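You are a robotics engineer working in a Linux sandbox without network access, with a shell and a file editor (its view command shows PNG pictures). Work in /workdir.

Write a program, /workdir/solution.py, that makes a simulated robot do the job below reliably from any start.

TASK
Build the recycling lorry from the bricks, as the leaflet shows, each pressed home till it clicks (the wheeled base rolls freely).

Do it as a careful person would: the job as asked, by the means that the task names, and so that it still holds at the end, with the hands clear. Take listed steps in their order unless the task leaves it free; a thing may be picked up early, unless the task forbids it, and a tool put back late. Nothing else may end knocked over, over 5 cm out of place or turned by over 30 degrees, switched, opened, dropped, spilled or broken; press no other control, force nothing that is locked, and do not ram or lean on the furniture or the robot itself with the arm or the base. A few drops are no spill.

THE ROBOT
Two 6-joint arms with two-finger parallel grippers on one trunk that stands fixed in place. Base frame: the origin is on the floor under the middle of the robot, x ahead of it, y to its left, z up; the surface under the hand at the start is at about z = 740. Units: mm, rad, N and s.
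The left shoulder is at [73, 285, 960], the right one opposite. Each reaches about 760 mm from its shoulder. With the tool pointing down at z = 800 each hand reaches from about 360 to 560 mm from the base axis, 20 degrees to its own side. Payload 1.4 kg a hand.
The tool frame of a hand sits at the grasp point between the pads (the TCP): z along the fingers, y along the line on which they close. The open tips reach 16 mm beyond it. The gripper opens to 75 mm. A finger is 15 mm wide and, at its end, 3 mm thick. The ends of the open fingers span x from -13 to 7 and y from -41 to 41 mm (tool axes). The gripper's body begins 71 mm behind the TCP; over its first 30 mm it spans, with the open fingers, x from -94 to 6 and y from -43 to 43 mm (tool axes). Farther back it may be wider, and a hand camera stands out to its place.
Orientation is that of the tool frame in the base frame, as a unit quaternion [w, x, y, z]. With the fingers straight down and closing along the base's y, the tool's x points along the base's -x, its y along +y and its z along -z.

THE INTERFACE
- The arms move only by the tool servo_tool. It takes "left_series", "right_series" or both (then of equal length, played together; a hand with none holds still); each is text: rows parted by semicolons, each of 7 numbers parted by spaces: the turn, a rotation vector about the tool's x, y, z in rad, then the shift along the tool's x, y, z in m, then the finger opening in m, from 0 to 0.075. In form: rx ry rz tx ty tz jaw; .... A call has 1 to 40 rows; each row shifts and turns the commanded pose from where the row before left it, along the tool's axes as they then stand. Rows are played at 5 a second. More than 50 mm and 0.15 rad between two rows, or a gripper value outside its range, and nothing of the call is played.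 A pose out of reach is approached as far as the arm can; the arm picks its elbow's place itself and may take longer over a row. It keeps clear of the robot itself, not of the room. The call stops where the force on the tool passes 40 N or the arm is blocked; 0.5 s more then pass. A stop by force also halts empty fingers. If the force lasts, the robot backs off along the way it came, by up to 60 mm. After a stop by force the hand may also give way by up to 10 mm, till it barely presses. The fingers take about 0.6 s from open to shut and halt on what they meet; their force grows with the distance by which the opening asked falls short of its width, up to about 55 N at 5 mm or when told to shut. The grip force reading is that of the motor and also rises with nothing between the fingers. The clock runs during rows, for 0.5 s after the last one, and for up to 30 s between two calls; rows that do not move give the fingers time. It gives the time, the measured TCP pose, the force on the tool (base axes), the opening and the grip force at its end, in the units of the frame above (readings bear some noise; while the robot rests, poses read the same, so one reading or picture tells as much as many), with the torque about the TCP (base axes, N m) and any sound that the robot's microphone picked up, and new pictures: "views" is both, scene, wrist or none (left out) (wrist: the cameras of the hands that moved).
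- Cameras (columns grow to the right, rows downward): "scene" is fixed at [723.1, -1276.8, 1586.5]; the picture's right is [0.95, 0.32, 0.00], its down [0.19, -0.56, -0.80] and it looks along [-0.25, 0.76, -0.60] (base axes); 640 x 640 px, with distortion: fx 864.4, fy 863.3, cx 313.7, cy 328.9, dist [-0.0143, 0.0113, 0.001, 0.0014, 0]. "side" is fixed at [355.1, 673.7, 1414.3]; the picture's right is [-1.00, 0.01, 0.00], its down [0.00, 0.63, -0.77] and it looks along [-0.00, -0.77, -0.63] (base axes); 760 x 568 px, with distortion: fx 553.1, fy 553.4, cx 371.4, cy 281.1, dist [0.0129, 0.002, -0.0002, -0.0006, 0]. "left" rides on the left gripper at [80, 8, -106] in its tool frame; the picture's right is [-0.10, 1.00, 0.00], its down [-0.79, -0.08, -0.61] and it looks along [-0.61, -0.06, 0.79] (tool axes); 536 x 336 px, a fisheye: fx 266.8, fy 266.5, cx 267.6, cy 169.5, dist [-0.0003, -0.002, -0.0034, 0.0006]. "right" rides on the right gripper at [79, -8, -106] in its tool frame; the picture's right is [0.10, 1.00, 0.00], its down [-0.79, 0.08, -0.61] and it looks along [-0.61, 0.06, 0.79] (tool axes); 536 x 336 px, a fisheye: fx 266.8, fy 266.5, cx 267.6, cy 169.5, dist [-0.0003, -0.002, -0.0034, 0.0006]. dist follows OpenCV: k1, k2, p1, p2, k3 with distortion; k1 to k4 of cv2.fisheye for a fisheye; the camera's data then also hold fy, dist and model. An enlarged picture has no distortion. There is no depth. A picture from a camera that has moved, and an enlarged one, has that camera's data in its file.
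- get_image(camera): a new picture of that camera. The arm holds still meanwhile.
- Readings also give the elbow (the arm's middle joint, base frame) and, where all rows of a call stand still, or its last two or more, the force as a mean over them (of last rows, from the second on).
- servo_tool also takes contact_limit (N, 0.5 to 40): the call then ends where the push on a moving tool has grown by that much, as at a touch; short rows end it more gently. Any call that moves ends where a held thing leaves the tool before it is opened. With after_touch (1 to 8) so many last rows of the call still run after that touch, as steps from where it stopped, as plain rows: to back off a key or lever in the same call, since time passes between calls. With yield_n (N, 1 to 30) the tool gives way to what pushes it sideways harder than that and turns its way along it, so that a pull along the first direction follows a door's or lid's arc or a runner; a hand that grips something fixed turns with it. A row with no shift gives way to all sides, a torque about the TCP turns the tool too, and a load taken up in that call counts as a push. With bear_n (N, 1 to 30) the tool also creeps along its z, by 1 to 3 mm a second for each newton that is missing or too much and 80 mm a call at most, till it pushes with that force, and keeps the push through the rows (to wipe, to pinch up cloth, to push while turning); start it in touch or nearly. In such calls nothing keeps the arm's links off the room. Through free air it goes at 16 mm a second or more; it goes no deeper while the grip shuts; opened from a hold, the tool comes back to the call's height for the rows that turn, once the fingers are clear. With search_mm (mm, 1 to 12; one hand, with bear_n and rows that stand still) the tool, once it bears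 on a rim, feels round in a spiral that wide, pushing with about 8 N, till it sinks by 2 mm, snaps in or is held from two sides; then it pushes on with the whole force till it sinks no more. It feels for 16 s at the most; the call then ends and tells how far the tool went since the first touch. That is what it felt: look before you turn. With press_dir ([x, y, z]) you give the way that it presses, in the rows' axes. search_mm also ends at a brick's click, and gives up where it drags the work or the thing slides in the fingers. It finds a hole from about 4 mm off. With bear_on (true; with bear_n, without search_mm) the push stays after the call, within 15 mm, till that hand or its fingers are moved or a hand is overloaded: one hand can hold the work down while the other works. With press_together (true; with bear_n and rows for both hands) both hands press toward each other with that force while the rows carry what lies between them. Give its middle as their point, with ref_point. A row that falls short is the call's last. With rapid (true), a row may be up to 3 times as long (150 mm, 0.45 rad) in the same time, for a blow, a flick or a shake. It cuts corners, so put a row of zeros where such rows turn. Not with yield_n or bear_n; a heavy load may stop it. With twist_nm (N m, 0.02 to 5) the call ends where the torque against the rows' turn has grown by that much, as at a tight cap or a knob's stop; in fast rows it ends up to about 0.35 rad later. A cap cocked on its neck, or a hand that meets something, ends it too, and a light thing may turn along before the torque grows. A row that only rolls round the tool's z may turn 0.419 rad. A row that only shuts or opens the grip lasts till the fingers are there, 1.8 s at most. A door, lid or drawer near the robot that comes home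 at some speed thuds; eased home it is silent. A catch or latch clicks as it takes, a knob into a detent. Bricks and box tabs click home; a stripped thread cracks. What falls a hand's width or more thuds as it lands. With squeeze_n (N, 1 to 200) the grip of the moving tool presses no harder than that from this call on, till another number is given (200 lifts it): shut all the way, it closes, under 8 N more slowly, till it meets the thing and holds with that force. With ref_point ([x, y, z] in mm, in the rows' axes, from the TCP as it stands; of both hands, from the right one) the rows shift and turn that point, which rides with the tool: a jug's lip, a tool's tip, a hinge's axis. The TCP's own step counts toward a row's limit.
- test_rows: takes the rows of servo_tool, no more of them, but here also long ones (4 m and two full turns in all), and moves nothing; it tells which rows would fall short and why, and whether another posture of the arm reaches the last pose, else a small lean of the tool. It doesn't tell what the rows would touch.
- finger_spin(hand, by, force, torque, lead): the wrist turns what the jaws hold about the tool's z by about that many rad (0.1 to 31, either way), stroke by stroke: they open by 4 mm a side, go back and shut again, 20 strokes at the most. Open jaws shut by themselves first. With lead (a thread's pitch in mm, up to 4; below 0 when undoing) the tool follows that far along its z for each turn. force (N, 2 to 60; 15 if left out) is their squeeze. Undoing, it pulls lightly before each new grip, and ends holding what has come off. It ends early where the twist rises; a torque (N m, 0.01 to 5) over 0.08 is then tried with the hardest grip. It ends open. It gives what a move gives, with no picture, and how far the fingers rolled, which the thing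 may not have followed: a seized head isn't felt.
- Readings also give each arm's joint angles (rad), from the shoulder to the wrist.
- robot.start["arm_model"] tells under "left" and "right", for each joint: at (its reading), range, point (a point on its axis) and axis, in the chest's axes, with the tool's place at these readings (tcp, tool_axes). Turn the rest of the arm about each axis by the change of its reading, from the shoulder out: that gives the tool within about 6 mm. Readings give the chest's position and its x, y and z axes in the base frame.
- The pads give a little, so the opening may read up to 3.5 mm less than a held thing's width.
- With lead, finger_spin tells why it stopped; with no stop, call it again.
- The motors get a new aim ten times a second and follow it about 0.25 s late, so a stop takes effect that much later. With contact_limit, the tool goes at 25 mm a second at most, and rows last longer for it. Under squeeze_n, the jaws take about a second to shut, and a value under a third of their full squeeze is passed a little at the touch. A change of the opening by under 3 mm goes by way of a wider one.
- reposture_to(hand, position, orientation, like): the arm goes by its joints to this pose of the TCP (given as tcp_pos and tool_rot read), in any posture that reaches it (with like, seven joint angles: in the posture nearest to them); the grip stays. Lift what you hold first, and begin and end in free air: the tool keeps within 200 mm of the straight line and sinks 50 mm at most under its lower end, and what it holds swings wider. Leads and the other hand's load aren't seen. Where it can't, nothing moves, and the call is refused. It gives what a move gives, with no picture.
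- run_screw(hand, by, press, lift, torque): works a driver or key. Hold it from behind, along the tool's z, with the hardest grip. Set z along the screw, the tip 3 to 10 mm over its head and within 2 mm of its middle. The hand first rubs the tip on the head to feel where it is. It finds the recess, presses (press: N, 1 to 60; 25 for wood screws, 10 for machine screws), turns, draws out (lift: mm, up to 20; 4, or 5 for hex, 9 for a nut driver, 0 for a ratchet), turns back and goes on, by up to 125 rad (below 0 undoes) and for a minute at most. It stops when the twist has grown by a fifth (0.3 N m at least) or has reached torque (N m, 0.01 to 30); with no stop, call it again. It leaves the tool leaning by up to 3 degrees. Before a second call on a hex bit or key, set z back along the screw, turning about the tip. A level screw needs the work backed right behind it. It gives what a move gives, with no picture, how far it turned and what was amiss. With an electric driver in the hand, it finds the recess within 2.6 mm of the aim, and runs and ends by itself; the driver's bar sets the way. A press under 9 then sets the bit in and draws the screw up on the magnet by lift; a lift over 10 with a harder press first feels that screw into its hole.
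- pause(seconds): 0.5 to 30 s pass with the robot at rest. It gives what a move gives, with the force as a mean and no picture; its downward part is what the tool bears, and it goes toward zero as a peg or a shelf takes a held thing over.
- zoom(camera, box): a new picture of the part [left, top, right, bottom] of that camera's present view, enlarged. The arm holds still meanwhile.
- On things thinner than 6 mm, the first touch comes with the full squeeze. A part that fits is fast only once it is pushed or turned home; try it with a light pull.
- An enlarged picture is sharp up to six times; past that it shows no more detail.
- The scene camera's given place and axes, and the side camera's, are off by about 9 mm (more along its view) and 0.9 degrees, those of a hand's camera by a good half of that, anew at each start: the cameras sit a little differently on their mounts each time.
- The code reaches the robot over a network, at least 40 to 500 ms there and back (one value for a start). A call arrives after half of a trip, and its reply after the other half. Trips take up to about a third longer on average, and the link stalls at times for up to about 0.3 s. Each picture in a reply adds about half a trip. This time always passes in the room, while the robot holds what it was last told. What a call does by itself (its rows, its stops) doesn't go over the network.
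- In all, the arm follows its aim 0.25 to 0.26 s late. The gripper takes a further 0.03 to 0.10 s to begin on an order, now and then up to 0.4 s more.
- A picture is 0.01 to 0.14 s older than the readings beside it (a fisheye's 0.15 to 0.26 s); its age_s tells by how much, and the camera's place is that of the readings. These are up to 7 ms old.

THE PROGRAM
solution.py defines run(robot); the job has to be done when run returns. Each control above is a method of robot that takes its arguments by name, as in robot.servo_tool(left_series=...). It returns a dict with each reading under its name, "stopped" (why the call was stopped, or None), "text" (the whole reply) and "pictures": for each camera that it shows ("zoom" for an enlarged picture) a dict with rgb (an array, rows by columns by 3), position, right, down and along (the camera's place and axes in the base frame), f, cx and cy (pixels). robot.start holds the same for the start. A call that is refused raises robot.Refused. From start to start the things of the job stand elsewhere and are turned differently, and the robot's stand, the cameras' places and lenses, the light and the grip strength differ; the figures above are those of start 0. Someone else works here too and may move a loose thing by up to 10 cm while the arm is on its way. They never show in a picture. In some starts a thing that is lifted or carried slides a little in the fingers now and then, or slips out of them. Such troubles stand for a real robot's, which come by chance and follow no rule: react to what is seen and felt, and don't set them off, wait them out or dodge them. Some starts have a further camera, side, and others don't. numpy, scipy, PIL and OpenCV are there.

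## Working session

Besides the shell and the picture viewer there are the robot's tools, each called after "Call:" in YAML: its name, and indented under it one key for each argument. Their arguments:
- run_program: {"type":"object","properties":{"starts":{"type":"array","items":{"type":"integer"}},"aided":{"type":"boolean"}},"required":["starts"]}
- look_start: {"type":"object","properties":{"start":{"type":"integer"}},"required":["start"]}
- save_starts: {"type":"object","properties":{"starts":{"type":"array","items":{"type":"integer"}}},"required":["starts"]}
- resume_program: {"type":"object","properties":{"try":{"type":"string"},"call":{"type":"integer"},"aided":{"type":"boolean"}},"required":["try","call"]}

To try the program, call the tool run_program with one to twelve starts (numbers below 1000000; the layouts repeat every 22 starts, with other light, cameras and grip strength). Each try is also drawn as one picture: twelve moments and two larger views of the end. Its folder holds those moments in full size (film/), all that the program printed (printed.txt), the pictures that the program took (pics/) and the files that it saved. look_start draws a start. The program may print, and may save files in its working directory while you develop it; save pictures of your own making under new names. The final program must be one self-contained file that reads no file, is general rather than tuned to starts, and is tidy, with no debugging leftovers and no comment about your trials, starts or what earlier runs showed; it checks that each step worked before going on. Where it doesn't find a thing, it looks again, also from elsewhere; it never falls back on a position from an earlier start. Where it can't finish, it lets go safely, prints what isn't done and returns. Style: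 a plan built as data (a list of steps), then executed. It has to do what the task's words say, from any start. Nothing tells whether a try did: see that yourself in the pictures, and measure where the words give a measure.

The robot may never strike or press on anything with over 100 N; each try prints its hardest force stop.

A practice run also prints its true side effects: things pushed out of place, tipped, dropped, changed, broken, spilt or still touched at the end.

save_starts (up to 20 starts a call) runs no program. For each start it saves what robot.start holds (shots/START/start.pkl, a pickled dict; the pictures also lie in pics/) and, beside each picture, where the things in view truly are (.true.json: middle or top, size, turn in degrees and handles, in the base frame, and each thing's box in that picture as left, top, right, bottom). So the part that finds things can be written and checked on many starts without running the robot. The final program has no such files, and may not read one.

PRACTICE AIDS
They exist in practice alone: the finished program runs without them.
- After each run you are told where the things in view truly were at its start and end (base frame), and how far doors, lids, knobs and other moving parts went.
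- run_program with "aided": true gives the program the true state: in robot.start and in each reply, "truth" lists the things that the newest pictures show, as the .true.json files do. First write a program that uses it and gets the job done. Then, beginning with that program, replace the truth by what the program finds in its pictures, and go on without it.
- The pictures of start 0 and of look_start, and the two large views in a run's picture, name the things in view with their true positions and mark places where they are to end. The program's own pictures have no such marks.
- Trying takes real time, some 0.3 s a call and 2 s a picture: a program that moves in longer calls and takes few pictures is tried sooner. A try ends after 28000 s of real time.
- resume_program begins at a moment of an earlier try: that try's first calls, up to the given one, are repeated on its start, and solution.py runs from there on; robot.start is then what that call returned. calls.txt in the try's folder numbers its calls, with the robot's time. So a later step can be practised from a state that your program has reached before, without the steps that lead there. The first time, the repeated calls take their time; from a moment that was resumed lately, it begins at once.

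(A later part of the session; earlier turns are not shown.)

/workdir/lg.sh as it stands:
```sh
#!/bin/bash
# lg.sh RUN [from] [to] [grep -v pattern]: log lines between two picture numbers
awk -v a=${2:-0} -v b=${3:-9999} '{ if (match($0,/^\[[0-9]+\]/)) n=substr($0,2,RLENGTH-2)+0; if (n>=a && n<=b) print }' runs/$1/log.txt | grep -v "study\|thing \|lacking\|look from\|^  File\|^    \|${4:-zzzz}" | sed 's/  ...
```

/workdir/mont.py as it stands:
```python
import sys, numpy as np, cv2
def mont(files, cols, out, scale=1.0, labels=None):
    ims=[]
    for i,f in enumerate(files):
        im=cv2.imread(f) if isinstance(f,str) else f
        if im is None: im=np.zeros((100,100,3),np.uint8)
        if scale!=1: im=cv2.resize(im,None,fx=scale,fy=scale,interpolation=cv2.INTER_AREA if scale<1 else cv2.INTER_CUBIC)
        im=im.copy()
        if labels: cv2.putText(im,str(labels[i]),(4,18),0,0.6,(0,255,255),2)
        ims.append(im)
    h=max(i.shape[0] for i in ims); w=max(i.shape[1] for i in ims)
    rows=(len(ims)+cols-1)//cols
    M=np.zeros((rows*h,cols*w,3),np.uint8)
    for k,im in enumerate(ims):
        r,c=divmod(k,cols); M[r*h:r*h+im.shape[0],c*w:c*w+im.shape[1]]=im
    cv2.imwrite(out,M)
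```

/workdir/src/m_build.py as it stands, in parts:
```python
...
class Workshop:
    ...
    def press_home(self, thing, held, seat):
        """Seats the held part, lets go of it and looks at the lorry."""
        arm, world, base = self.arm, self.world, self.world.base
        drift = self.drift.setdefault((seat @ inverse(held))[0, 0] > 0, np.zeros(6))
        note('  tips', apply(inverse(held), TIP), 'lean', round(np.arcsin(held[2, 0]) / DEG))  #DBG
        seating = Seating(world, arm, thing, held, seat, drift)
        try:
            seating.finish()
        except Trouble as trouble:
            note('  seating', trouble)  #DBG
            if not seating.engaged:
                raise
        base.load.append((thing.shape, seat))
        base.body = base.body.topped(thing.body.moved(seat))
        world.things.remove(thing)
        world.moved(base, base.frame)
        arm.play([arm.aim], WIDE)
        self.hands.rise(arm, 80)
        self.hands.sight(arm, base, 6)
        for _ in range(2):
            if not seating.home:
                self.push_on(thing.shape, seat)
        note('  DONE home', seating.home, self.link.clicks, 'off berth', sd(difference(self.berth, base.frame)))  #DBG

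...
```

```bash
cd /workdir; for s in 0 21 4 7 16 9; do echo "--- $s"; grep '=====\|TROUBLE\|DONE\|end cpu\|seating\|robot:.*\(stop\|pop\|block\)' runs/023_start$s/log.txt | sed 's/  */ /g; s/\[ /[/g; s/ \]/]/g; s/ yaw.*cpu/ cpu/; s/off berth//' | cut -c1-110 | awk '{k=$0; sub(/^\[[0-9]+\]/,"",k); if(k==p){c++} else {if(c)print "   (x" c+1 ")"; c=0; print}; p=k}' ; done
```

```text
--- 0
[5] ===== green brick 48.0 32.0 [349.1 88. 749.] cpu 79 wall 538
[19] DONE home True 1  [-0.79 1.61 1.34] [0.4 0.2 0.2]
[19] ===== red brick 16.0 32.0 [340.6 -93.5 749.] cpu 82 wall 672
[29] robot: ['heard: click, pop, click']
[31] DONE home True 2  [-3.26 1.49 1.17] [0.6 -0.1 0.2]
[31] ===== yellow brick -16.0 32.0 [284. -309.6 749.1] cpu 84 wall 806
[40] DONE home True 3  [-2.73 2.09 2.23] [0.5 0.3 0.2]
[40] ===== blue brick -48.0 32.0 [505.8 19.6 748.9] cpu 86 wall 888
[56] DONE home True 4  [-1.31 1.73 1.39] [0.3 0.1 0.1]
[56] ===== white brick 80.0 32.0 [499.8 -104.4 749.] cpu 90 wall 1081
[66] DONE home True 5  [-3.77 0.91 2.33] [0.3 0.3 0.6]
[66] ===== black brick -80.0 32.0 [282.4 171.3 748.9] cpu 93 wall 1164
[71] seating the black brick has slid too far in the fingers
[71] TROUBLE the black brick has slid too far in the fingers
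[81] DONE home True 6  [4.3 -0.16 1.01] [0.4 0.4 1.1]
[81] ===== green brick 48.0 51.2 [458.5 97.5 749.] cpu 97 wall 1310
[94] DONE home True 7  [3.47 -0.8 1.74] [0.1 0.3 0.9]
[94] ===== red brick 16.0 51.2 [398.6 18.6 748.9] cpu 101 wall 1435
[103] DONE home True 8  [10.45 0.69 1.37] [0.6 0.1 1.4]
[103] ===== yellow brick -16.0 51.2 [289.5 17.4 749.] cpu 103 wall 1518
[112] robot: ['heard: click', 'stopped in row 7 (right hand): the force on the tool passed its limit at 40 N (
[114] DONE home True 9  [12.35 0.6 1.46] [0.2 0.3 1.3]
[114] ===== blue brick -48.0 51.2 [327.4 292.2 739.2] cpu 107 wall 1626
[129] DONE home True 10  [17.05 0.82 1.63] [0.7 0.3 1.5]
[129] ===== light blue brick 80.0 51.2 [241.3 -154.7 749.1] cpu 112 wall 1794
[138] DONE home True 11  [14.15 0.13 2.82] [0.3 0.4 1.2]
[138] ===== orange slope -80.0 51.2 [280.7 -656.6 748.7] cpu 115 wall 1868
[154] DONE home True 12  [21.17 2.96 1.52] [0.5 0.3 1.]
[154] ===== grey tile 48.0 70.4 [217.2 -330. 744.6] cpu 119 wall 2037
[156] TROUBLE the right arm stopped: out of reach
[156] end cpu 143 wall 2195
--- 21
[6] ===== green brick 48.0 32.0 [485. 173.4 749.] cpu 84 wall 570
[21] DONE home True 1  [-2.89 3.25 1.08] [-0.3 -0. -0.1]
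[21] ===== red brick 16.0 32.0 [256.6 -505.4 749.1] cpu 87 wall 748
[33] DONE home True 2  [1.31 3.39 0.4] [0. -0.2 -0.3]
[33] ===== yellow brick -16.0 32.0 [405.3 -528.2 749.] cpu 90 wall 880
[44] robot: ['heard: click', 'stopped in row 4 (right hand): the force on the tool passed its limit at 40 N (t
[46] DONE home True 3  [5.35 3.61 1.47] [0.1 -0.2 -0.1]
[46] ===== blue brick -48.0 32.0 [294. -173. 749.] cpu 92 wall 1041
[57] DONE home True 4  [6.94 4.23 1.52] [0.1 -0.1 -0.1]
[57] ===== white brick 80.0 32.0 [517.3 4.7 748.9] cpu 95 wall 1142
[76] DONE home True 5  [2.61 3.57 1.58] [-0.3 -0.1 -0.]
[76] ===== black brick -80.0 32.0 [417. -135.7 749.] cpu 100 wall 1330
[85] DONE home True 6  [-3.89 4.12 1.82] [0.1 -0.2 0.]
[85] ===== green brick 48.0 51.2 [364.2 185.2 749.] cpu 102 wall 1406
[97] DONE home True 7  [-1.58 3.74 0.95] [0.1 -0.2 0.1]
[97] ===== red brick 16.0 51.2 [197.7 -211.5 740.9] cpu 106 wall 1537
[110] DONE home True 8  [-3.09 3.48 1.17] [0.2 -0.2 0.]
[110] ===== yellow brick -16.0 51.2 [311.1 301. 739.4] cpu 110 wall 1695
[121] robot: ['heard: click', 'stopped in row 11 (right hand): the force on the tool passed its limit at 40 N 
[123] DONE home True 9  [4.38 3.55 1.33] [0.1 -0.2 0.]
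[123] ===== blue brick -48.0 51.2 [452.6 81.6 749.] cpu 114 wall 1838
[131] DONE home True 10  [4.89 4.5 2.13] [0.3 -0.3 0.4]
[131] ===== light blue brick 80.0 51.2 [220.7 121.8 746.9] cpu 116 wall 1919
[144] robot: ['heard: click, pop, click']
[146] DONE home True 11  [-1.32 3.43 1.09] [0.1 0.1 0.4]
[146] ===== orange slope -80.0 51.2 [233.9 -358.6 748.9] cpu 121 wall 2125
[154] DONE home True 12  [4.87 4.39 1.13] [-0. -0.2 0.3]
[154] ===== grey tile 48.0 70.4 [484.3 -474.5 749.] cpu 123 wall 2195
[171] robot: ['stopped in row 10 (right hand): the force on the tool passed its limit at 40 N (the readings ar
[174] DONE home True 13  [-11.16 4.87 0.89] [-0. -0.3 0.3]
[174] ===== grey tile 16.0 70.4 [512.3 -107.3 749.] cpu 127 wall 2420
[198] DONE home True 14  [-18.67 4.94 1.4] [-0.1 -0.2 0.3]
[198] ===== grey tile -16.0 70.4 [339.1 -600.5 747.9] cpu 133 wall 2723
[203] TROUBLE the fingers did not get down beside the part
   (x12)
[258] end cpu 140 wall 2996
--- 4
[1] ===== green brick 48.0 32.0 [513.1 -37.8 748.9] cpu 59 wall 435
[18] DONE home True 1  [0.64 5.18 1.22] [0.7 0.1 -0.1]
[18] ===== grey tile 48.0 51.2 [249.6 -463.7 749.] cpu 62 wall 626
[30] DONE home True 2  [2.66 5.2 1.26] [0.7 0. -0.]
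[30] ===== white brick 80.0 32.0 [277.5 294.8 740.4] cpu 64 wall 776
[42] DONE home True 3  [-5.36 4.7 0.62] [0.9 -0.1 0.3]
[42] ===== white plate 80.0 51.2 [406.2 121.2 749.] cpu 67 wall 916
[53] DONE home True 4  [-6.34 4.14 0.76] [0.7 -0.2 0.9]
[53] ===== orange bar 88.0 57.6 [397.1 -561.6 749.4] cpu 69 wall 1011
[58] TROUBLE the fingers did not close on the part
[69] robot: ['heard: pop']
[70] seating the lorry is not where it was
[73] TROUBLE the dark grey base is not where it was
[75] ===== red brick 16.0 32.0 [283.2 -154.3 749.1] cpu 81 wall 1216
[85] robot: ['heard: pop']
[91] DONE home False 3  [-20.61 -1.5 -0.66] [0.5 -0.5 7.2]
[91] ===== grey tile 16.0 51.2 [291.1 -584.6 748.9] cpu 86 wall 1441
[105] DONE home True 4  [-32.44 -2.91 0.8] [0.2 0.1 6.8]
[105] ===== yellow brick -48.0 32.0 [424.7 -375.3 749.1] cpu 90 wall 1592
[118] robot: ['heard: click', 'stopped in row 11 (right hand): the force on the tool passed its limit at 40 N 
[119] TROUBLE the right arm stopped: out of reach
[119] ===== orange slope -80.0 32.0 [213. -60.6 745.6] cpu 92 wall 1751
[133] DONE home True 6  [-36.57 -1.85 1.99] [0.6 0.1 6.9]
[133] ===== grey tile -48.0 51.2 [211. -568.1 749.] cpu 97 wall 1923
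[138] TROUBLE the fingers did not get down beside the part
   (x5)
[175] DONE home True 7  [-37.68 -4.09 0.82] [-0. 0.3 6.7]
[179] TROUBLE the dark grey base is not where it was
   (x3)
[185] end cpu 114 wall 2501
--- 7
[15] ===== green brick 48.0 32.0 [371. -205.4 745.1] cpu 58 wall 577
[29] DONE home True 1  [0.36 -0.39 0.38] [0.2 -0.4 -0.1]
[29] ===== grey tile 48.0 51.2 [630.2 -389.3 749.] cpu 60 wall 740
[31] TROUBLE the grey tile is not where it was
[48] DONE home True 2  [0.85 1.2 0.32] [0.5 -0.5 -0.2]
[48] ===== white brick 80.0 32.0 [419.2 383.1 740.7] cpu 67 wall 1008
[63] DONE home True 3  [-0.69 0.06 0.12] [0.1 -0.8 -0.1]
[63] ===== white plate 80.0 51.2 [372.9 53.9 745.8] cpu 72 wall 1192
[68] TROUBLE the fingers did not get down beside the part
   (x12)
[123] end cpu 81 wall 1464
--- 16
[18] ===== green brick 48.0 32.0 [375.4 -72.8 749.] cpu 77 wall 795
[28] DONE home True 1  [3.14 2.25 0.77] [0.5 -0.3 -0.1]
[28] ===== grey tile 48.0 51.2 [539.5 -384. 749.] cpu 79 wall 904
[39] DONE home True 2  [2.45 2.23 -0.02] [0.5 -0.4 0.3]
[39] ===== white brick 80.0 32.0 [270.4 283.6 741.2] cpu 81 wall 1052
[52] robot: ['heard: pop']
[53] DONE home True 3  [-1.18 1.34 1.59] [-0.2 -0.3 -0.1]
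[53] ===== white plate 80.0 51.2 [264.2 140.2 746.2] cpu 85 wall 1218
[70] DONE home True 4  [-1.41 1.62 1.42] [0. -0.2 0.2]
[70] ===== orange bar 88.0 57.6 [279.2 -450. 754.1] cpu 89 wall 1412
[87] robot: ['stopped in row 4 (right hand): the force on the tool passed its limit at 40 N (the readings are 
[88] seating the lorry is not where it was
[91] TROUBLE the dark grey base is not where it was
[93] ===== red brick 16.0 32.0 [289.3 -387.2 748.9] cpu 98 wall 1659
[129] seating the red brick does not find its studs
[129] TROUBLE the red brick does not find its studs
[137] robot: ['stopped in row 11 (right hand): the force on the tool passed its limit at 40 N (the readings ar
[143] DONE home True 5  [15.52 19.77 1.49] [0.4 -0.6 12.8]
[143] ===== grey tile 16.0 51.2 [269.6 -55.7 746.] cpu 112 wall 2555
[148] TROUBLE the fingers did not get down beside the part
   (x12)
[203] end cpu 120 wall 2875
--- 9
[7] ===== green brick 48.0 32.0 [466.1 85.5 749.] cpu 60 wall 482
[19] robot: ['heard: click', 'stopped in row 11 (right hand): the force on the tool passed its limit at 40 N (
[21] DONE home True 1  [5.73 -6.48 -1.02] [0.7 -0.6 1.8]
[21] ===== red brick 16.0 32.0 [414. -144.1 749.] cpu 63 wall 623
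[32] DONE home True 2  [7.36 -7.06 0.05] [0.7 -0.4 2.]
[32] ===== yellow brick -16.0 32.0 [493.5 -247.9 749.1] cpu 65 wall 736
[41] DONE home True 3  [8.22 -6.78 0.45] [0.6 -0.2 1.9]
[41] ===== blue brick -48.0 32.0 [392.2 -19.5 749.] cpu 67 wall 819
[49] DONE home True 4  [8.7 -6.09 1.] [0.7 -0.3 2.]
[49] ===== white brick 80.0 32.0 [375.1 205.4 742.5] cpu 69 wall 889
[64] DONE home True 5  [2.72 -7.75 0.67] [0. 0.4 2.]
[64] ===== black brick -80.0 32.0 [424.6 -77.2 748.9] cpu 73 wall 1063
[75] seating the black brick has slid too far in the fingers
[75] TROUBLE the black brick has slid too far in the fingers
[81] seating the black brick has slid too far in the fingers
[81] TROUBLE the black brick has slid too far in the fingers
[87] seating the black brick has slid too far in the fingers
[87] TROUBLE the black brick has slid too far in the fingers
[93] seating the black brick has slid too far in the fingers
[93] TROUBLE the black brick has slid too far in the fingers
[101] seating the lorry is not where it was
[104] TROUBLE the dark grey base is not where it was
[106] ===== green brick 48.0 51.2 [608. 202. 746.6] cpu 88 wall 1458
[120] DONE home True 6  [14.77 -7.72 0.15] [0.6 -0.3 2.9]
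[120] ===== red brick 16.0 51.2 [521.8 253.5 740.3] cpu 92 wall 1595
[134] DONE home True 7  [13.76 -10.13 2.83] [0.4 -0.1 2.7]
[134] ===== yellow brick -16.0 51.2 [420.5 -238.7 749.] cpu 96 wall 1747
[140] seating the lorry is not where it was
[140] TROUBLE the lorry is not where it was
[146] seating the lorry is not where it was
[146] TROUBLE the lorry is not where it was
[152] seating the lorry is not where it was
[152] TROUBLE the lorry is not where it was
[158] seating the lorry is not where it was
[158] TROUBLE the lorry is not where it was
[164] seating the lorry is not where it was
[164] TROUBLE the lorry is not where it was
[171] seating the lorry is not where it was
[171] TROUBLE the lorry is not where it was
[177] seating the lorry is not where it was
[177] TROUBLE the lorry is not where it was
[186] seating the lorry is not where it was
[186] TROUBLE the lorry is not where it was
[191] seating the lorry is not where it was
[191] TROUBLE the lorry is not where it was
[198] seating the lorry is not where it was
[198] TROUBLE the lorry is not where it was
[206] seating the lorry is not where it was
[206] TROUBLE the lorry is not where it was
[214] seating the lorry is not where it was
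[214] TROUBLE the lorry is not where it was
[214] end cpu 131 wall 2729
```

```bash
cd /workdir && W=190 ./lg.sh 023_start9 68 76 "trim\|slots"; W=190 ./lg.sh 023_start9 96 104 "trim"; python3 - <<'EOF'
from mont import *
mont([f'runs/023_start9/dbg/{k:03d}.jpg' for k in (72,73,74,75,98,99,100,101)],4,'v/a.png',0.7)
EOF
```

```text
[68] sight 5 0.58 [-0.39 0.43 0.27] [1.3 0.1 -0.3]
[68] at grip [-0.2 -0.76 -0.97] force [-1.6 -0.3 -0.2]
[69] held 0.54 [-0.77 0.01 -0.27] [-0.8 0.1 -0.] opening 30.7
[69] put 0.0 [459.5 -114. 749.] yaw 120.0 up [0. 0.]
[69] direct 0.2
[70] sight 14 0.86 [2.12 1.04 -1.52] [0.5 -0.4 0.6]
[71] sight 5 0.8 [-1.24 0.7 0.36] [0.2 0.3 -0.2]
[71] at grip [-0.44 1.47 -0.22] force [-0.7 0.1 0.9]
[72] held 0.72 [0.16 -0.34 -0.05] [-0.1 -0.2 -0.1] opening 46.8
[72] tips [0.66 -0.03 5.59] lean 12
[73] cmp 0.58 0.82 held [-0.04 0.03 -0.] [0.1 1.3 -0.] lorry [1.89 0.69 0.75] [0.5 -0.2 0.1]
[74] cmp 0.5 0.82 held [0.62 -0.03 -0.49] [-0.2 -0.1 -0.2] lorry [1.05 0.41 0.13] [0.1 -0.1 -0.1]
[75] cmp 0.65 0.75 held [-2.09 0.02 5.29] [-0. 45. -0.2] lorry [-1.03 -0.82 -0.13] [-0.1 -0.1 0.2]
[75] peck [-2.5 1.99 8.76] [0.4 45.1 -0.2] level [-1.52 2.06] rolled 0.5 drift [-0.54 0.67 0.] [0.1 -0.2 -0.2] F [1.6 -1.4 4.4]
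[75] seating the black brick has slid too far in the fingers
[75] TROUBLE the black brick has slid too far in the fingers
[75] direct 0.2
[76] sight 14 0.87 [0.68 1.19 -0.22] [0. -0.1 -0.1]
[96] sight 5 0.81 [-0.18 0.24 -0.24] [-0.1 -1.1 -0.1]
[96] at grip [-0.14 0.65 1.12] force [-2.9 -0.7 0.1]
[97] held 0.72 [0.08 -0.11 0.06] [0. -0.2 -0.1] opening 46.6
[97] tips [-0.11 -0.07 6.84] lean 11
[98] cmp 0.59 0.83 held [0.12 -0.04 -0.2] [-0.1 1.1 -0.1] lorry [0.98 0.14 0.54] [-0.1 0. 0.1]
[99] cmp 0.64 0.74 held [-2.09 0.46 8.06] [1. 38.1 1.7] lorry [1.04 1. -1.3] [0.2 -0.1 -0.2]
[100] cmp 0.68 0.53 held [0.97 -0.45 0.32] [-0.4 -0.6 -3.] lorry [5.53 -0.73 2.86] [0. 3. -2.3]
[100] peck [-11.96 4.02 -7.48] [5.6 -1.1 -5.4] level [-28.49 4.55] rolled 5.2 drift [-0.54 0.67 0.] [0.1 -0.2 -0.2] F [1.6 -1.5 0.2]
[101] cmp 0.66 0.2 held [0.19 -0.67 -0.17] [-0.4 0.7 -2.6] lorry [1.79 0.75 1.71] [0.2 0.1 -0.8]
[101] seating the lorry is not where it was
[101] slots [0. -69. -70. -296. -226.] 189
[102] sight 6 0.47 [4.95 3.36 0.99] [-0.2 -0.7 3.1]
[102] slots [0. -50. -72. -289. -232.] 164
[103] sight 30 0.45 [-12.94 2.31 5.56] [0.3 0.6 2.7]
[103] slots [0. 19. -27. -218. -159.] 34
[104] sight 110 0.35 [-11.01 3.05 -22.59] [0.4 -0.6 2.9]
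[104] TROUBLE the dark grey base is not where it was
[104] slots [0. -204. -370. -534. -554.] 540
```

View /workdir/v/a.png

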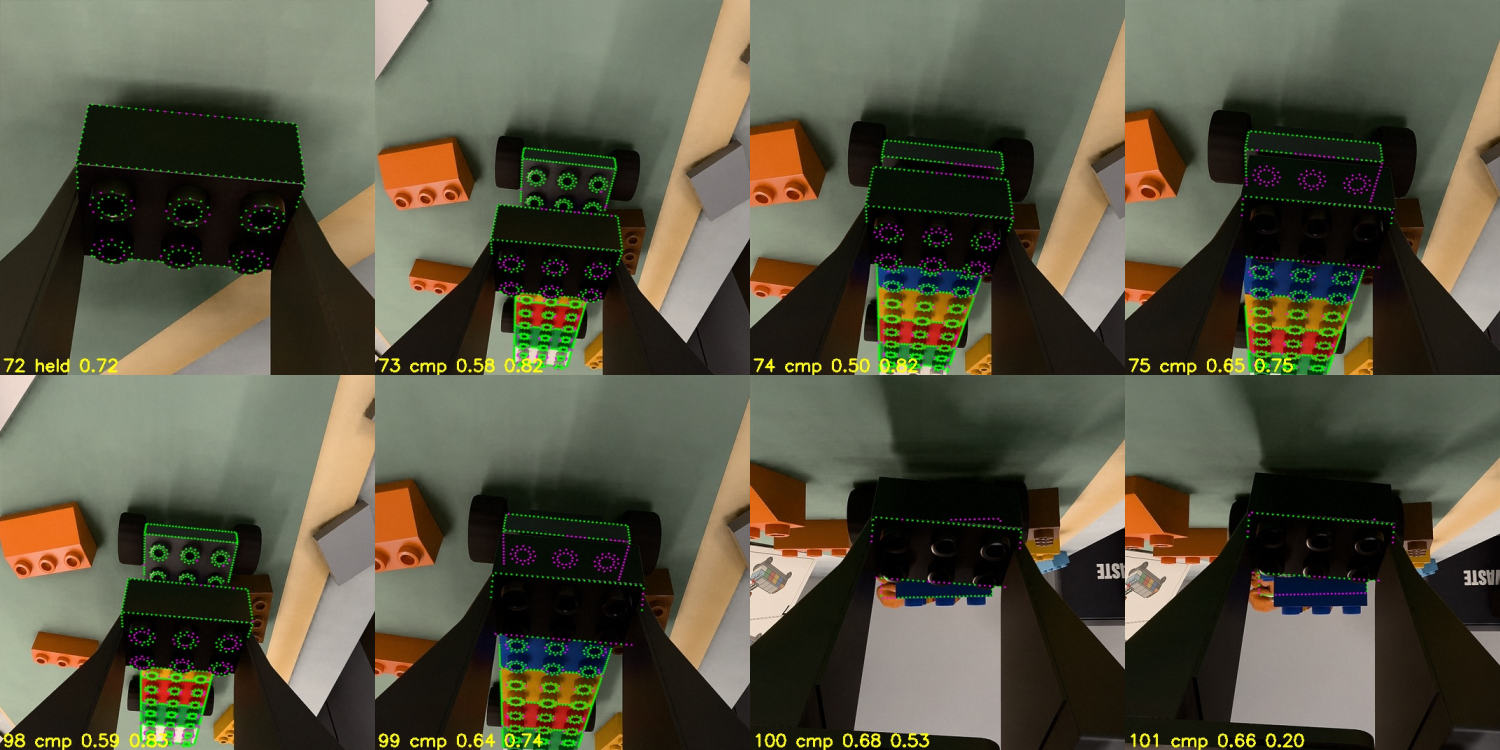

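```bash
cd /workdir && W=170 ./lg.sh 023_start9 105 121 "trim\|at grip\|drift"; python3 - <<'EOF'
from mont import *
mont([f'runs/023_start9/dbg/{k:03d}.jpg' for k in (105,106,113,114,115,119,120,121)],4,'v/a.png',0.7)
EOF
```

```text
[105] sight 14 0.61 [-5.64 0.74 1.04] [-0.4 -0.3 3.7]
[105] slots [0. -205. -370. -507. -525.] 519
[106] sight 30 0.6 [-5.51 0.7 1.01] [-0.4 -0.4 3.8]
[106] ===== green brick 48.0 51.2 [608. 202. 746.6] yaw -0.1 up [-0. 17.9] cpu 88 wall 1458
[106] direct inf
[106] shift with left 0.1 0.3 width 48.0 64.0 tool z [0.41 -0. -0.91]
[107] sight 14 0.87 [0.79 -5.68 0.23] [-0. 0.2 -0.3]
[108] sight 5 0.73 [1.98 -0.64 0.8] [-0.4 0.1 -0.2]
[109] sight 5 0.74 [0.25 0.52 0.08] [-0.1 -0.1 0.1]
[110] sight 5 0.75 [-0.48 0.65 0.26] [-0. 0.1 -0.1]
[111] held 0.69 [-0.15 -1.16 0.77] [-1.1 0.1 0.4] opening 46.8
[111] put 0.0 [459.5 -24. 749.] yaw 0.0 up [0. 0.]
[111] direct 0.0
[112] sight 14 0.85 [2.38 -5.55 0.03] [-0.1 0.2 -0.9]
[113] sight 5 0.81 [0.52 0.86 0.34] [0.3 -0.5 0.3]
[114] held 0.73 [-0.13 0.49 0.12] [0.1 -0. -0.2] opening 46.6
[114] tips [0.75 -0.1 7.43] lean 12
[115] cmp 0.8 0.85 held [-0. -0.04 -0.02] [-0.2 -0.2 -0.1] lorry [0.07 2.32 0.76] [0.5 0. -0.3]
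[116] cmp 0.79 0.84 held [-0.1 -0.07 0.04] [-0.1 -0. -0.1] lorry [0.14 -0.01 -0.32] [-0.1 -0. -0.]
[117] cmp 0.78 0.86 held [-0.16 -0.12 0.15] [-0.2 0.1 -0.2] lorry [0.44 0.23 -0.66] [-0. -0.1 0.1]
[118] cmp 0.79 0.85 held [0.08 0.13 -0.08] [0.2 0. 0.2] lorry [0.67 -0.54 -0.69] [-0.2 -0.1 0.1]
[118] robot: ['heard: click']
[119] cmp 0.75 0.87 held [0.5 0.08 -0.08] [0.2 -0.7 0.2] lorry [0.05 -0.05 1.83] [0.1 -0.1 0.1]
[119] pressed 34 0 True [0.42 0.04 -0.03] [0.4 -0.7 0.3] F [-1.3 -0.7 1.6]
[119] slots [0. -236. -324. -325. -329.] 452
[120] sight 6 0.84 [0.98 1.62 -0.38] [0.2 -0.3 -0.]
[120] DONE home True 6 off berth [14.77 -7.72 0.15] [0.6 -0.3 2.9]
[120] ===== red brick 16.0 51.2 [521.8 253.5 740.3] yaw 117.0 up [-0.2 -0.1] cpu 92 wall 1595
[120] direct inf
[120] shift with left 0.0 0.2 width 48.0 64.0 tool z [-0.21 -0. -0.98]
[121] sight 14 0.84 [-0.94 0.13 0.83] [-0.6 0.1 -0.]
```

View /workdir/v/a.png

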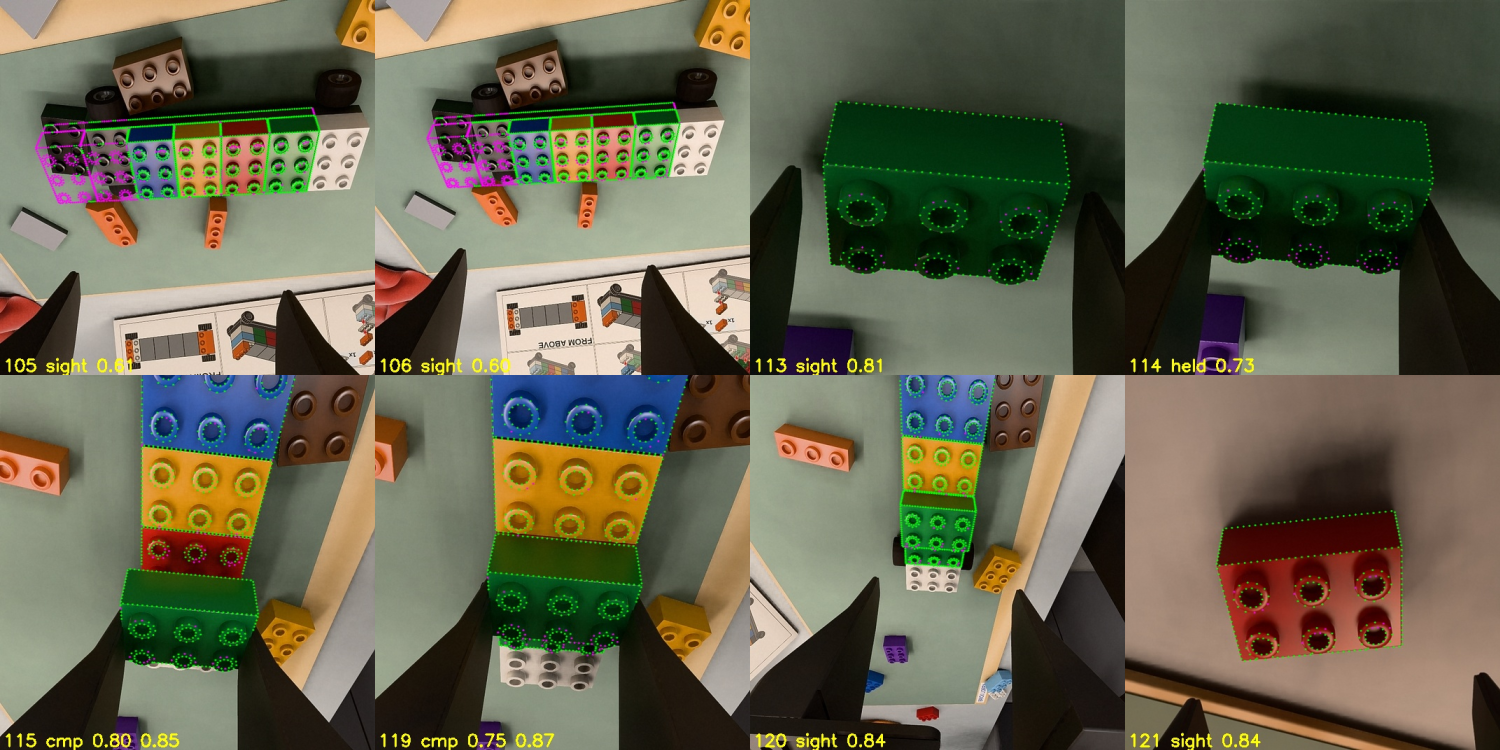

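```bash
cd /workdir && grep "thing \|berth " runs/023_start9/log.txt | grep -v DONE| sed 's/  */ /g' | cut -c1-90 | grep -v "green\|red\|yellow\|blue"; grep "study.*brown" runs/023_start9/log.txt | head -5;  for s in 0 21 4 7 16; do grep -c "thing purple\|thing brown" runs/023_start$s/log.txt; done; echo; W=200 ./lg.sh 023_start21 198 208 "trim\|slots"| head -24; W=200 ./lg.sh 023_start7 63 68 "trim\|slots"| head -14;  W=200 ./lg.sh 023_start16 143 148 "trim\|slots"| head -14; W=200 ./lg.sh 023_start4 133 138 "trim\|slots"| head -14
```

```text
[0] thing dark grey base 1 536 [ 575.6 -222.6 749. ] yaw 91.3 up [-0. -0.]
[0] thing purple brick 4 668 [547.9 -74. 749. ] yaw -0.0 up [ 0. -0.]
[0] thing black brick 4 626 [423.7 -76.9 749. ] yaw 94.6 up [ 0.1 -0.1]
[0] thing white plate 3 461 [359.8 128.3 743.8] yaw 24.8 up [-11.6 0. ]
[0] thing orange bar 3 343 [ 567.9 -357.5 748.9] yaw 77.1 up [ 0. -0.]
[0] thing white brick 2 324 [374.7 205.1 743.4] yaw 130.9 up [-10.4 12. ]
[0] thing orange slope 2 230 [ 551.8 -457.5 749.1] yaw 100.9 up [0. 0.]
[0] thing grey tile 2 171 [623.4 -27.7 749. ] yaw 163.7 up [-0. 0.]
[0] thing grey tile 2 159 [ 357.1 -521.8 748.5] yaw 67.6 up [-10.2 -0.1]
[0] thing grey tile 1 89 [ 556.9 -537. 749. ] yaw 130.9 up [-0. -0.]
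[0] thing grey tile 1 76 [ 368.8 -448.1 747. ] yaw 36.6 up [-15.2 -0.9]
[1] berth [ 465.5 -390. 749. ] yaw 82.0 up [0. 0.] base [ 576.3 -225.7 748.8] yaw 91.3 up 
[0]   study 0.59 brick brown 0.82 78 False False [439.2 -58.9 766.8] yaw 93.7 up [-1.9 -3.4]
[0]   study 0.99 brick brown 0.84 163 True False [464.8  90.7 747.5] yaw 111.1 up [ 1.7 -1.4]
[0]   study 0.91 brick brown 0.75 135 True True [418.1 -76.6 750.2] yaw 95.3 up [ 0.7 -1.2]
[0]   study 0.89 brick brown 0.8 150 True True [421.4 -77.7 750.8] yaw 94.7 up [ 0.8 -0.4]
2
2
2
2
2

[198] sight 6 0.8 [4.34 0.01 0.48] [-0.3 -0.1 0.1]
[198] DONE home True 14 off berth [-18.67 4.94 1.4] [-0.1 -0.2 0.3]
[198] ===== grey tile -16.0 70.4 [339.1 -600.5 747.9] yaw 178.7 up [0.3 -18.7] cpu 133 wall 2723
[198] direct 0.9
[199] sight 14 0.85 [0.34 0.55 2.27] [0.6 0.3 0.3]
[200] sight 5 0.86 [-0.8 1.46 -0.31] [0.9 -0. 1.5]
[200] at grip [1.8 -0.28 4.09] force [-0.6 0.1 2.1]
[201] sight 5 0.85 [-0.92 -0.49 -0.37] [-0. -0. 0.1]
[201] at grip [1.14 -0.32 3.82] force [2.1 -3.2 2.4]
[202] sight 5 0.88 [0.61 0.61 0.28] [-0.2 0.1 -0.]
[202] at grip [0.97 -1.15 3.73] force [1.5 -1.5 2.6]
[203] sight 5 0.87 [0.72 -0.06 0.28] [-0. -0.2 -0.1]
[203] at grip [0.98 -1.11 3.62] force [1. -1. 1.4]
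[203] TROUBLE the fingers did not get down beside the part
[203] direct 0.0
[204] sight 14 0.86 [2.55 -0.28 -0.01] [-0.1 0. -0.9]
[205] sight 5 0.87 [-1.88 -1.14 -0.45] [-0.1 -0. 0.3]
[205] at grip [-0.04 -3.09 4.73] force [-0.6 1.2 1.6]
[206] sight 5 0.88 [0.32 0.47 0.13] [-0. 0.1 -0.1]
[206] at grip [0.62 -2.59 4.43] force [0.7 -1.1 1.8]
[207] sight 5 0.88 [-0.34 -0.21 -0.09] [-0. -0.1 0.2]
[207] at grip [0.61 -2.57 4.42] force [1.9 -2.9 3.3]
[208] sight 5 0.86 [-0.29 -0.02 0.08] [0.2 -0.1 -0.1]
[208] at grip [0.88 -2.33 4.45] force [3. -4.2 2.3]
[63] sight 6 0.88 [0.96 -0.16 -0.22] [0.2 -0.2 0.2]
[63] DONE home True 3 off berth [-0.69 0.06 0.12] [0.1 -0.8 -0.1]
[63] ===== white plate 80.0 51.2 [372.9 53.9 745.8] yaw 68.8 up [-10.7 -0.] cpu 72 wall 1192
[63] direct 0.6
[64] sight 14 0.95 [-0.47 1.62 -0.04] [0.1 -0.3 -0.1]
[65] sight 5 0.92 [1.52 -0.34 0.64] [-0.1 -0.2 0.]
[65] at grip [2.27 1.05 2.74] force [1.8 1.8 0.8]
[66] sight 5 0.91 [-0.61 0.56 -0.26] [-0. 0.1 0.]
[66] at grip [2.45 1.16 2.86] force [-0.5 0.6 1.7]
[67] sight 5 0.91 [1.02 0.05 0.18] [0.1 -0.2 -0.]
[67] at grip [2.06 1.16 3.11] force [-1.5 -1.5 1.2]
[68] sight 5 0.91 [-0.36 -0.19 -0.4] [-0.1 0.1 -0.]
[68] at grip [1.26 1.78 3.08] force [-0.6 0. 1.8]
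[68] TROUBLE the fingers did not get down beside the part
[143] sight 6 0.75 [3.84 -1.91 1.05] [-1.1 0.5 -0.]
[143] pushed 5
[143] DONE home True 5 off berth [15.52 19.77 1.49] [0.4 -0.6 12.8]
[143] ===== grey tile 16.0 51.2 [269.6 -55.7 746.] yaw 107.8 up [-11.1 -1.6] cpu 112 wall 2555
[143] direct 0.4
[144] sight 14 0.85 [0.87 -1.72 0.19] [-0.2 1.1 0.]
[145] sight 5 0.83 [-0.72 1.1 -0.84] [-0. 0.1 -0.3]
[145] at grip [1.68 1.73 2.81] force [-0.4 1.1 1.2]
[146] sight 5 0.81 [-0.01 0.18 -0.11] [-0. -0. 0.]
[146] at grip [1.64 1.63 3.06] force [-0.2 0.6 4.]
[147] sight 5 0.82 [0.5 0. 0.33] [-0.2 -0. 0.]
[147] at grip [1.53 1.56 3.27] force [0.4 0.1 5.1]
[148] sight 5 0.83 [-0.46 -0.14 -0.06] [0.2 0.1 0.]
[148] at grip [1.51 1.6 3.51] force [0. 0.3 2.7]
[133] sight 6 0.68 [-0.32 2.11 0.61] [0.1 0. -0.]
[133] DONE home True 6 off berth [-36.57 -1.85 1.99] [0.6 0.1 6.9]
[133] ===== grey tile -48.0 51.2 [211. -568.1 749.] yaw 129.7 up [0. 0.] cpu 97 wall 1923
[133] direct 3.1
[134] sight 14 0.82 [-5.19 3.55 -4.86] [0.3 -0.1 -0.1]
[135] sight 5 0.86 [-0.58 -0.37 -1.4] [0. 0.2 0.2]
[135] at grip [2.28 0.28 9.03] force [-1. 0.8 5.9]
[136] sight 5 0.85 [0.05 -0.68 -0.02] [-0.1 -0.2 0.2]
[136] at grip [2.5 0.09 8.62] force [-0.6 -0.2 8.7]
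[137] sight 5 0.87 [0.02 0.1 -0.07] [0.1 0.1 -0.2]
[137] at grip [2.5 0.05 8.61] force [0. -1. 8.4]
[138] sight 5 0.86 [0.15 0.88 -0.11] [-0. -0. -0.1]
[138] at grip [2.55 0.12 8.81] force [0.3 0. 8.4]
[138] TROUBLE the fingers did not get down beside the part
```

```bash
cd /workdir && python3 - <<'EOF'
from mont import *
mont([f'runs/023_start{s}/dbg/{k:03d}.jpg' for s,k in ((21,199),(21,203),(7,64),(7,68),(16,144),(16,148),(4,134),(4,138))],4,'v/a.png',0.7)
EOF
```

```text
(no output)
```

View /workdir/v/a.png

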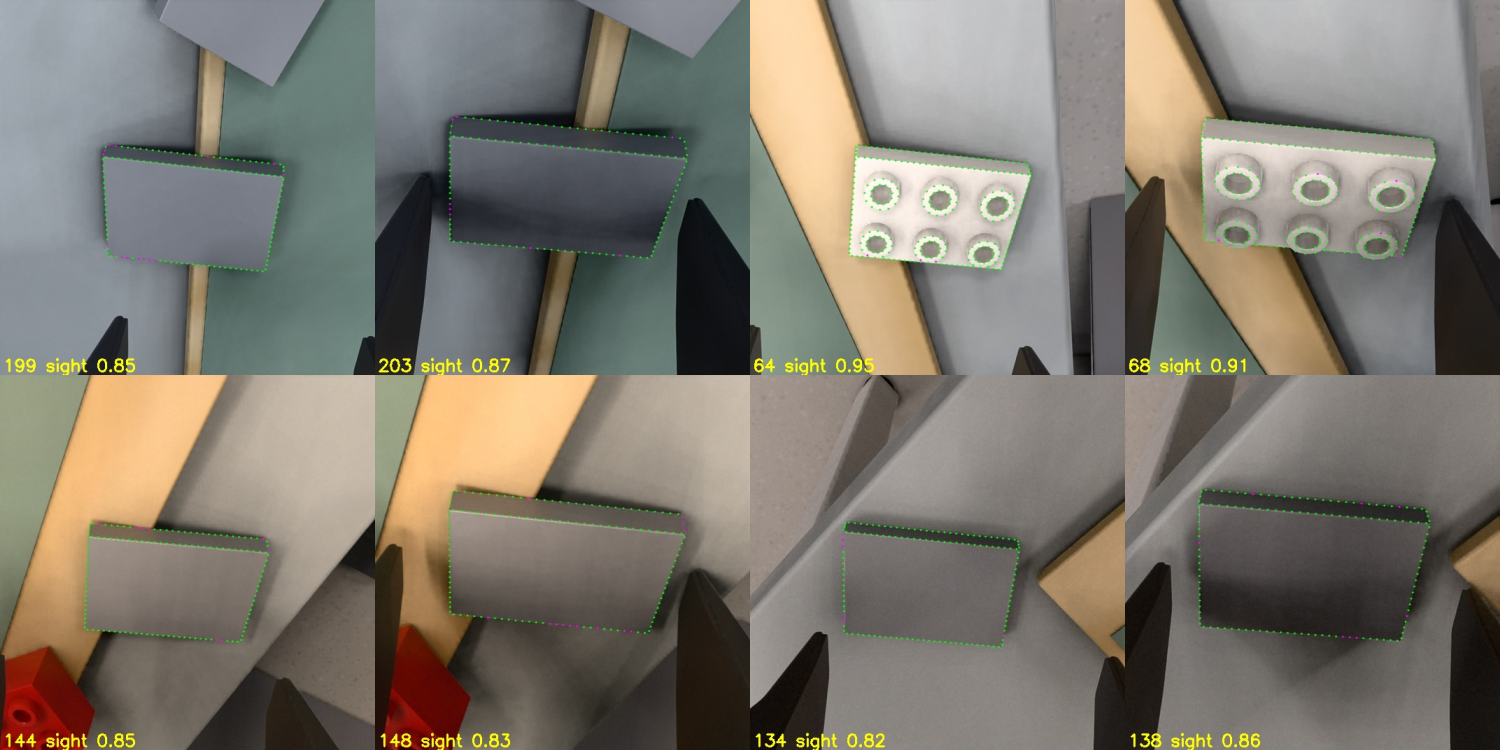

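```bash
cd /workdir && grep "study\|look from\|lacking" runs/023_start9/log.txt | awk '/look from|lacking/ || /-3[5-9][0-9]|-4[0-2][0-9]/' | sed 's/  */ /g' | cut -c1-130 | head -30; echo; W=260 ./lg.sh 023_start0 154 156 "trim\|slots" | head -16; W=260 ./lg.sh 023_start4 118 119 "trim\|slots" | head
```

```text
[0] look from right [ 245.8 -118.4 974.8] yaw 165.3 up [0.2 0.3]
[0] lacking [('orange', 'bar'), ('blue', 'brick'), ('orange', 'slope'), ('grey', 'tile'), ('dark grey', 'base'), ('red', 'brick'),
[0] look from right [ 377. -359.6 974.5] yaw 164.8 up [ 0.5 -0.3]
[0] study 1.18 brick white 0.82 158 True False [ 437.9 -406.6 745.5] yaw 0.6 up [-0.1 -0. ]
[0] study 0.9 bar orange 0.9 124 True True [ 571.6 -364.8 748.8] yaw 75.8 up [-0.9 0.6]
[0] lacking [('grey', 'tile'), ('dark grey', 'base'), ('red', 'brick'), ('green', 'brick'), ('white', 'brick')] unseen 0.65 mat [ 
[0] look from right [414. -0.8 978.1] yaw -164.9 up [16.9 4.9]
[0] study 0.91 bar orange 0.83 102 True True [ 566.6 -355.6 747.4] yaw 76.9 up [-0.2 -0.2]
[0] lacking [('grey', 'tile'), ('green', 'brick')] unseen 0.43 mat [ 529.31 -200.52 -0.01 130.22 390.78 749. ]
[0] look from right [ 466.1 -481.7 971.2] yaw 164.6 up [16.1 -4.6]
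[0] study 0.88 bar orange 0.87 118 True True [ 568.5 -359.8 757. ] yaw 77.2 up [-1. 0.3]
[0] lacking [('green', 'brick')] unseen 0.26 mat [ 531.5 -202.5 0. 130. 392. 749. ]
[0] look from left [463.4 197.2 978.8] yaw -135.0 up [12.6 11.8]
[0] lacking [] unseen 0.12 mat [ 533.15 -197.39 0.02 130.08 393. 749. ]
[0] look from left [380. 198.6 971.1] yaw -164.9 up [-0.2 0.1]
[0] lacking [] unseen 0.09 mat [ 534.71 -184.61 0.02 129.79 375.92 749. ]
[0] look from left [375.6 22.3 909.8] yaw -165.4 up [ 0.2 -0.4]
[0] look from left [416.1 22.8 965.7] yaw 165.7 up [15.4 -3.8]

[154] sight 6 0.8 [0.8 4.15 1.04] [0.5 -0.2 0.3]
[154] DONE home True 12 off berth [21.17 2.96 1.52] [0.5 0.3 1.]
[154] ===== grey tile 48.0 70.4 [217.2 -330. 744.6] yaw 4.0 up [-17.8 0.8] cpu 119 wall 2037
[154] direct inf
[154] shift with right 3.5 3.9 width 48.0 64.0 tool z [-0.41 0. -0.91]
[155] sight 14 0.89 [1.21 1.11 1.66] [2. -2.5 -0.6]
[156] sight 5 0.79 [0.44 0.15 -0.29] [-2.4 -4.3 0.]
[156] at grip [2.48 1.32 4.63] force [0.6 0.8 9.2]
[156] robot: ["right hand out of reach, approached as far as the arm can: row 2 (row 2: the arm would meet the robot's body; short by 4.0 mm and 0.052 rad)"]
[156] reset [-5.37 2.04 -5.53] [-0.4 3. -0.3]
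[156] TROUBLE the right arm stopped: out of reach
[156] direct inf
[156] unreached right 5.1 [223.9 -327.6 765.4] yaw -177.4 up [0.9 -2.1]
[156] unreached right 5.0 [212.8 -336.3 764.8] yaw 99.0 up [12.4 22.]
[156] unreached right 5.1 [212.5 -333.6 765.6] yaw 95.7 up [13.9 10.6]
[156] unreached right 5.7 [212. -320. 764.2] yaw -94.0 up [14.5 -24.5]
[118] cmp 0.78 0.77 held [-0. -0.03 0.01] [-0. 0. 0.1] lorry [-0. 0. -2.29] [0.1 0.2 -0.]
[118] pressed 36 0 False [-0.74 0.45 4.6] [-0.1 -0.1 -0.1] F [-1.7 -0.4 5.2]
[118] robot: ['heard: click', 'stopped in row 11 (right hand): the force on the tool passed its limit at 40 N (the readings are from after the stop); the commanded pose is now the measured one']
[118] reset [0.61 5.41 -2.4] [-1.3 0.1 0.4]
[118] stop 1
[119] cmp 0.81 0.79 held [-0.37 0.15 0.17] [0.6 0.8 -0.1] lorry [-1.08 0.44 2.29] [0.1 0.2 0.2]
[119] pressed 36 12 True [-0.03 0.16 0.17] [0.4 0.5 -0.4] F [3.9 0.2 7.7]
[119] robot: ["right hand out of reach, approached as far as the arm can: row 1 (row 1: the arm can't take that pose from this posture; short by 0.0 mm and 0.052 rad)"]
[119] reset [-2.52 6.02 -7.4] [-1.4 -0.2 0.4]
[119] TROUBLE the right arm stopped: out of reach
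```

```bash
cd /workdir && W=150 ./lg.sh 023_start4 53 72 "trim\|slots\|sight"; W=150 ./lg.sh 023_start16 70 89 "trim\|slots\|sight"; python3 - <<'EOF'
from mont import *
mont([f'runs/023_start{s}/dbg/{k:03d}.jpg' for s,k in ((4,55),(4,58),(4,65),(4,68),(4,69),(4,70),(16,72),(16,80),(16,83),(16,86),(16,87),(16,88))],6,'v/a.png',0.55)
EOF
```

```text
[53] DONE home True 4 off berth [-6.34 4.14 0.76] [0.7 -0.2 0.9]
[53] ===== orange bar 88.0 57.6 [397.1 -561.6 749.4] yaw 97.0 up [14.8 -55.4] cpu 69 wall 1011
[53] direct inf
[53] shift with right 6.1 8.6 width 48.0 64.0 tool z [-0.86 -0.31 -0.41]
[55] at grip [-0.07 -2.44 3.84] force [1.6 -1.5 1.6]
[56] at grip [-0.19 -2.62 3.77] force [3.4 -5.5 2.8]
[57] at grip [-0.33 -2.56 4.01] force [-4.3 6.6 0.7]
[58] at grip [-0.19 -2.67 3.72] force [0.3 -2.6 2.3]
[58] TROUBLE the fingers did not close on the part
[58] direct inf
[58] shift with right 3.8 6.5 width 48.0 64.0 tool z [-0.9 -0.16 -0.41]
[60] at grip [-4.71 -3.38 0.83] force [3. -2.9 1.3]
[61] at grip [3.9 -0.76 0.53] force [-0.2 0. 0.5]
[62] at grip [0.52 1.13 0.87] force [-1.2 1.3 0.6]
[63] held 0.71 [-1.47 0.59 0.33] [-1.5 0.6 -2.2] opening 47.3
[63] put 2.2 [383.5 -474. 749.] yaw 180.0 up [0. 0.]
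[63] direct 0.0
[65] at grip [-0.84 1.39 -1.16] force [1.3 -0.5 -0.9]
[66] held 0.69 [-0.2 -1.51 -0.39] [-0.3 -2.1 0.4] opening 47.0
[66] tips [1.76 -0. 4.93] lean -14
[67] cmp 0.72 0.84 held [-0.41 -0.15 -0.32] [-0. 0.1 0.1] lorry [-0.39 -0.3 0.21] [0.8 -0.1 0.]
[68] cmp 0.7 0.82 held [-0.37 -0.14 -0.18] [-0.4 0.9 0.4] lorry [0.22 0.14 -0.18] [-0.2 0. -0.]
[69] cmp 0.69 0.84 held [0.77 0.27 0.73] [0.7 0.3 -0.8] lorry [-1.72 -0.67 0.04] [0.2 0.3 -0.2]
[69] peck [-1.64 0.09 3.93] [-0.4 -0.3 -0.7] level [-2.19 0.05] rolled -2.0 drift [0.35 1.17 0.] [0.1 -0.2 -0.2] F [2.7 0.8 5.2]
[69] robot: ['heard: pop']
[70] cmp 0.72 0.15 held [-0.01 0.03 0.32] [-0. 1.3 0.4] lorry [-2.24 0.12 -0.76] [-5.2 -1.1 -0.2]
[70] seating the lorry is not where it was
[70] DONE home True 4 off berth [-1.41 1.62 1.42] [0. -0.2 0.2]
[70] ===== orange bar 88.0 57.6 [279.2 -450. 754.1] yaw -88.0 up [-55.5 -14.3] cpu 89 wall 1412
[70] direct inf
[70] unreached right 6.3 [267.1 -453.6 763.8] yaw 13.1 up [22.5 8.6]
[70] unreached right 8.8 [265.5 -454.1 765.] yaw -168.7 up [39.2 12.3]
[70] shift with right 6.3 8.9 width 48.0 64.0 tool z [-0.81 0.14 -0.57]
[72] at grip [1.03 -0.01 5.62] force [-3.4 0. 7.8]
[73] at grip [1.32 -0.01 5.5] force [-4.2 0.4 11.4]
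[74] at grip [1.21 -0.06 5.43] force [-3.7 0.4 10.5]
[75] at grip [1.32 -0.08 5.32] force [-4.6 0.1 11.9]
[76] held 0.76 [2.01 -0.22 -0.21] [-0. -0.3 -0.4] opening 47.4
[76] put 2.2 [539.5 -222. 749.] yaw 120.0 up [0. 0.]
[76] direct inf
[76] unreached right 0.1 [539. -221.1 771.] yaw 120.0 up [6. -10.3]
[76] shift with right 0.0 0.2 width 16.0 32.0 tool z [-0. -0.21 -0.98]
[78] at grip [1.87 -1.5 2.11] force [-3.1 0. 1.4]
[79] at grip [-1.1 -1.22 -2.61] force [-2. 0.8 -0.9]
[80] at grip [-0.23 0.86 1.19] force [-3.8 -0.1 -0.4]
[81] held 0.77 [0.84 0.23 -0.02] [-0.2 -0.3 -0.5] opening 14.5
[81] put 0.0 [539.5 -204. 749.] yaw 30.0 up [0. 0.]
[81] direct 0.0
[83] at grip [1.92 1.07 1.42] force [-0.2 0.9 -0.1]
[84] held 0.73 [-0.11 0.14 0.01] [0.5 2.4 0.2] opening 46.6
[84] tips [1.33 -0.15 7.23] lean 15
[85] cmp 0.73 0.84 held [0.81 0.15 -0.66] [0.3 0. 0.1] lorry [3.48 -0.46 0.23] [0.5 -0.4 0.1]
[86] cmp 0.69 0.85 held [-0.23 -0.09 0.21] [0.1 0.1 0.1] lorry [-0.75 -0.19 0.09] [0.2 0. -0.1]
[87] cmp 0.72 0.86 held [-0.48 -0.12 0.22] [-0.6 0.4 -0.5] lorry [-0.02 0.31 -0.71] [0.1 -0.1 -0.]
[87] peck [-2.06 0.37 3.08] [-0. 0.7 -0.4] level [-3.03 0.28] rolled 0.1 drift [-0.25 0.65 0.] [-0.1 -0. -0.2] F [2.4 1.8 6.2]
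[87] robot: ['stopped in row 4 (right hand): the force on the tool passed its limit at 40 N (the readings are from after the stop); the commanded pose
[87] reset [14.13 1.2 13.25] [-0.6 3.7 -0.6]
[87] stop 1
[88] cmp 0.72 0.17 held [0.11 -0.13 0.16] [-0.5 -1.7 -0.6] lorry [1.34 2.5 5.09] [-1.2 -1.2 1.2]
[88] seating the lorry is not where it was
```

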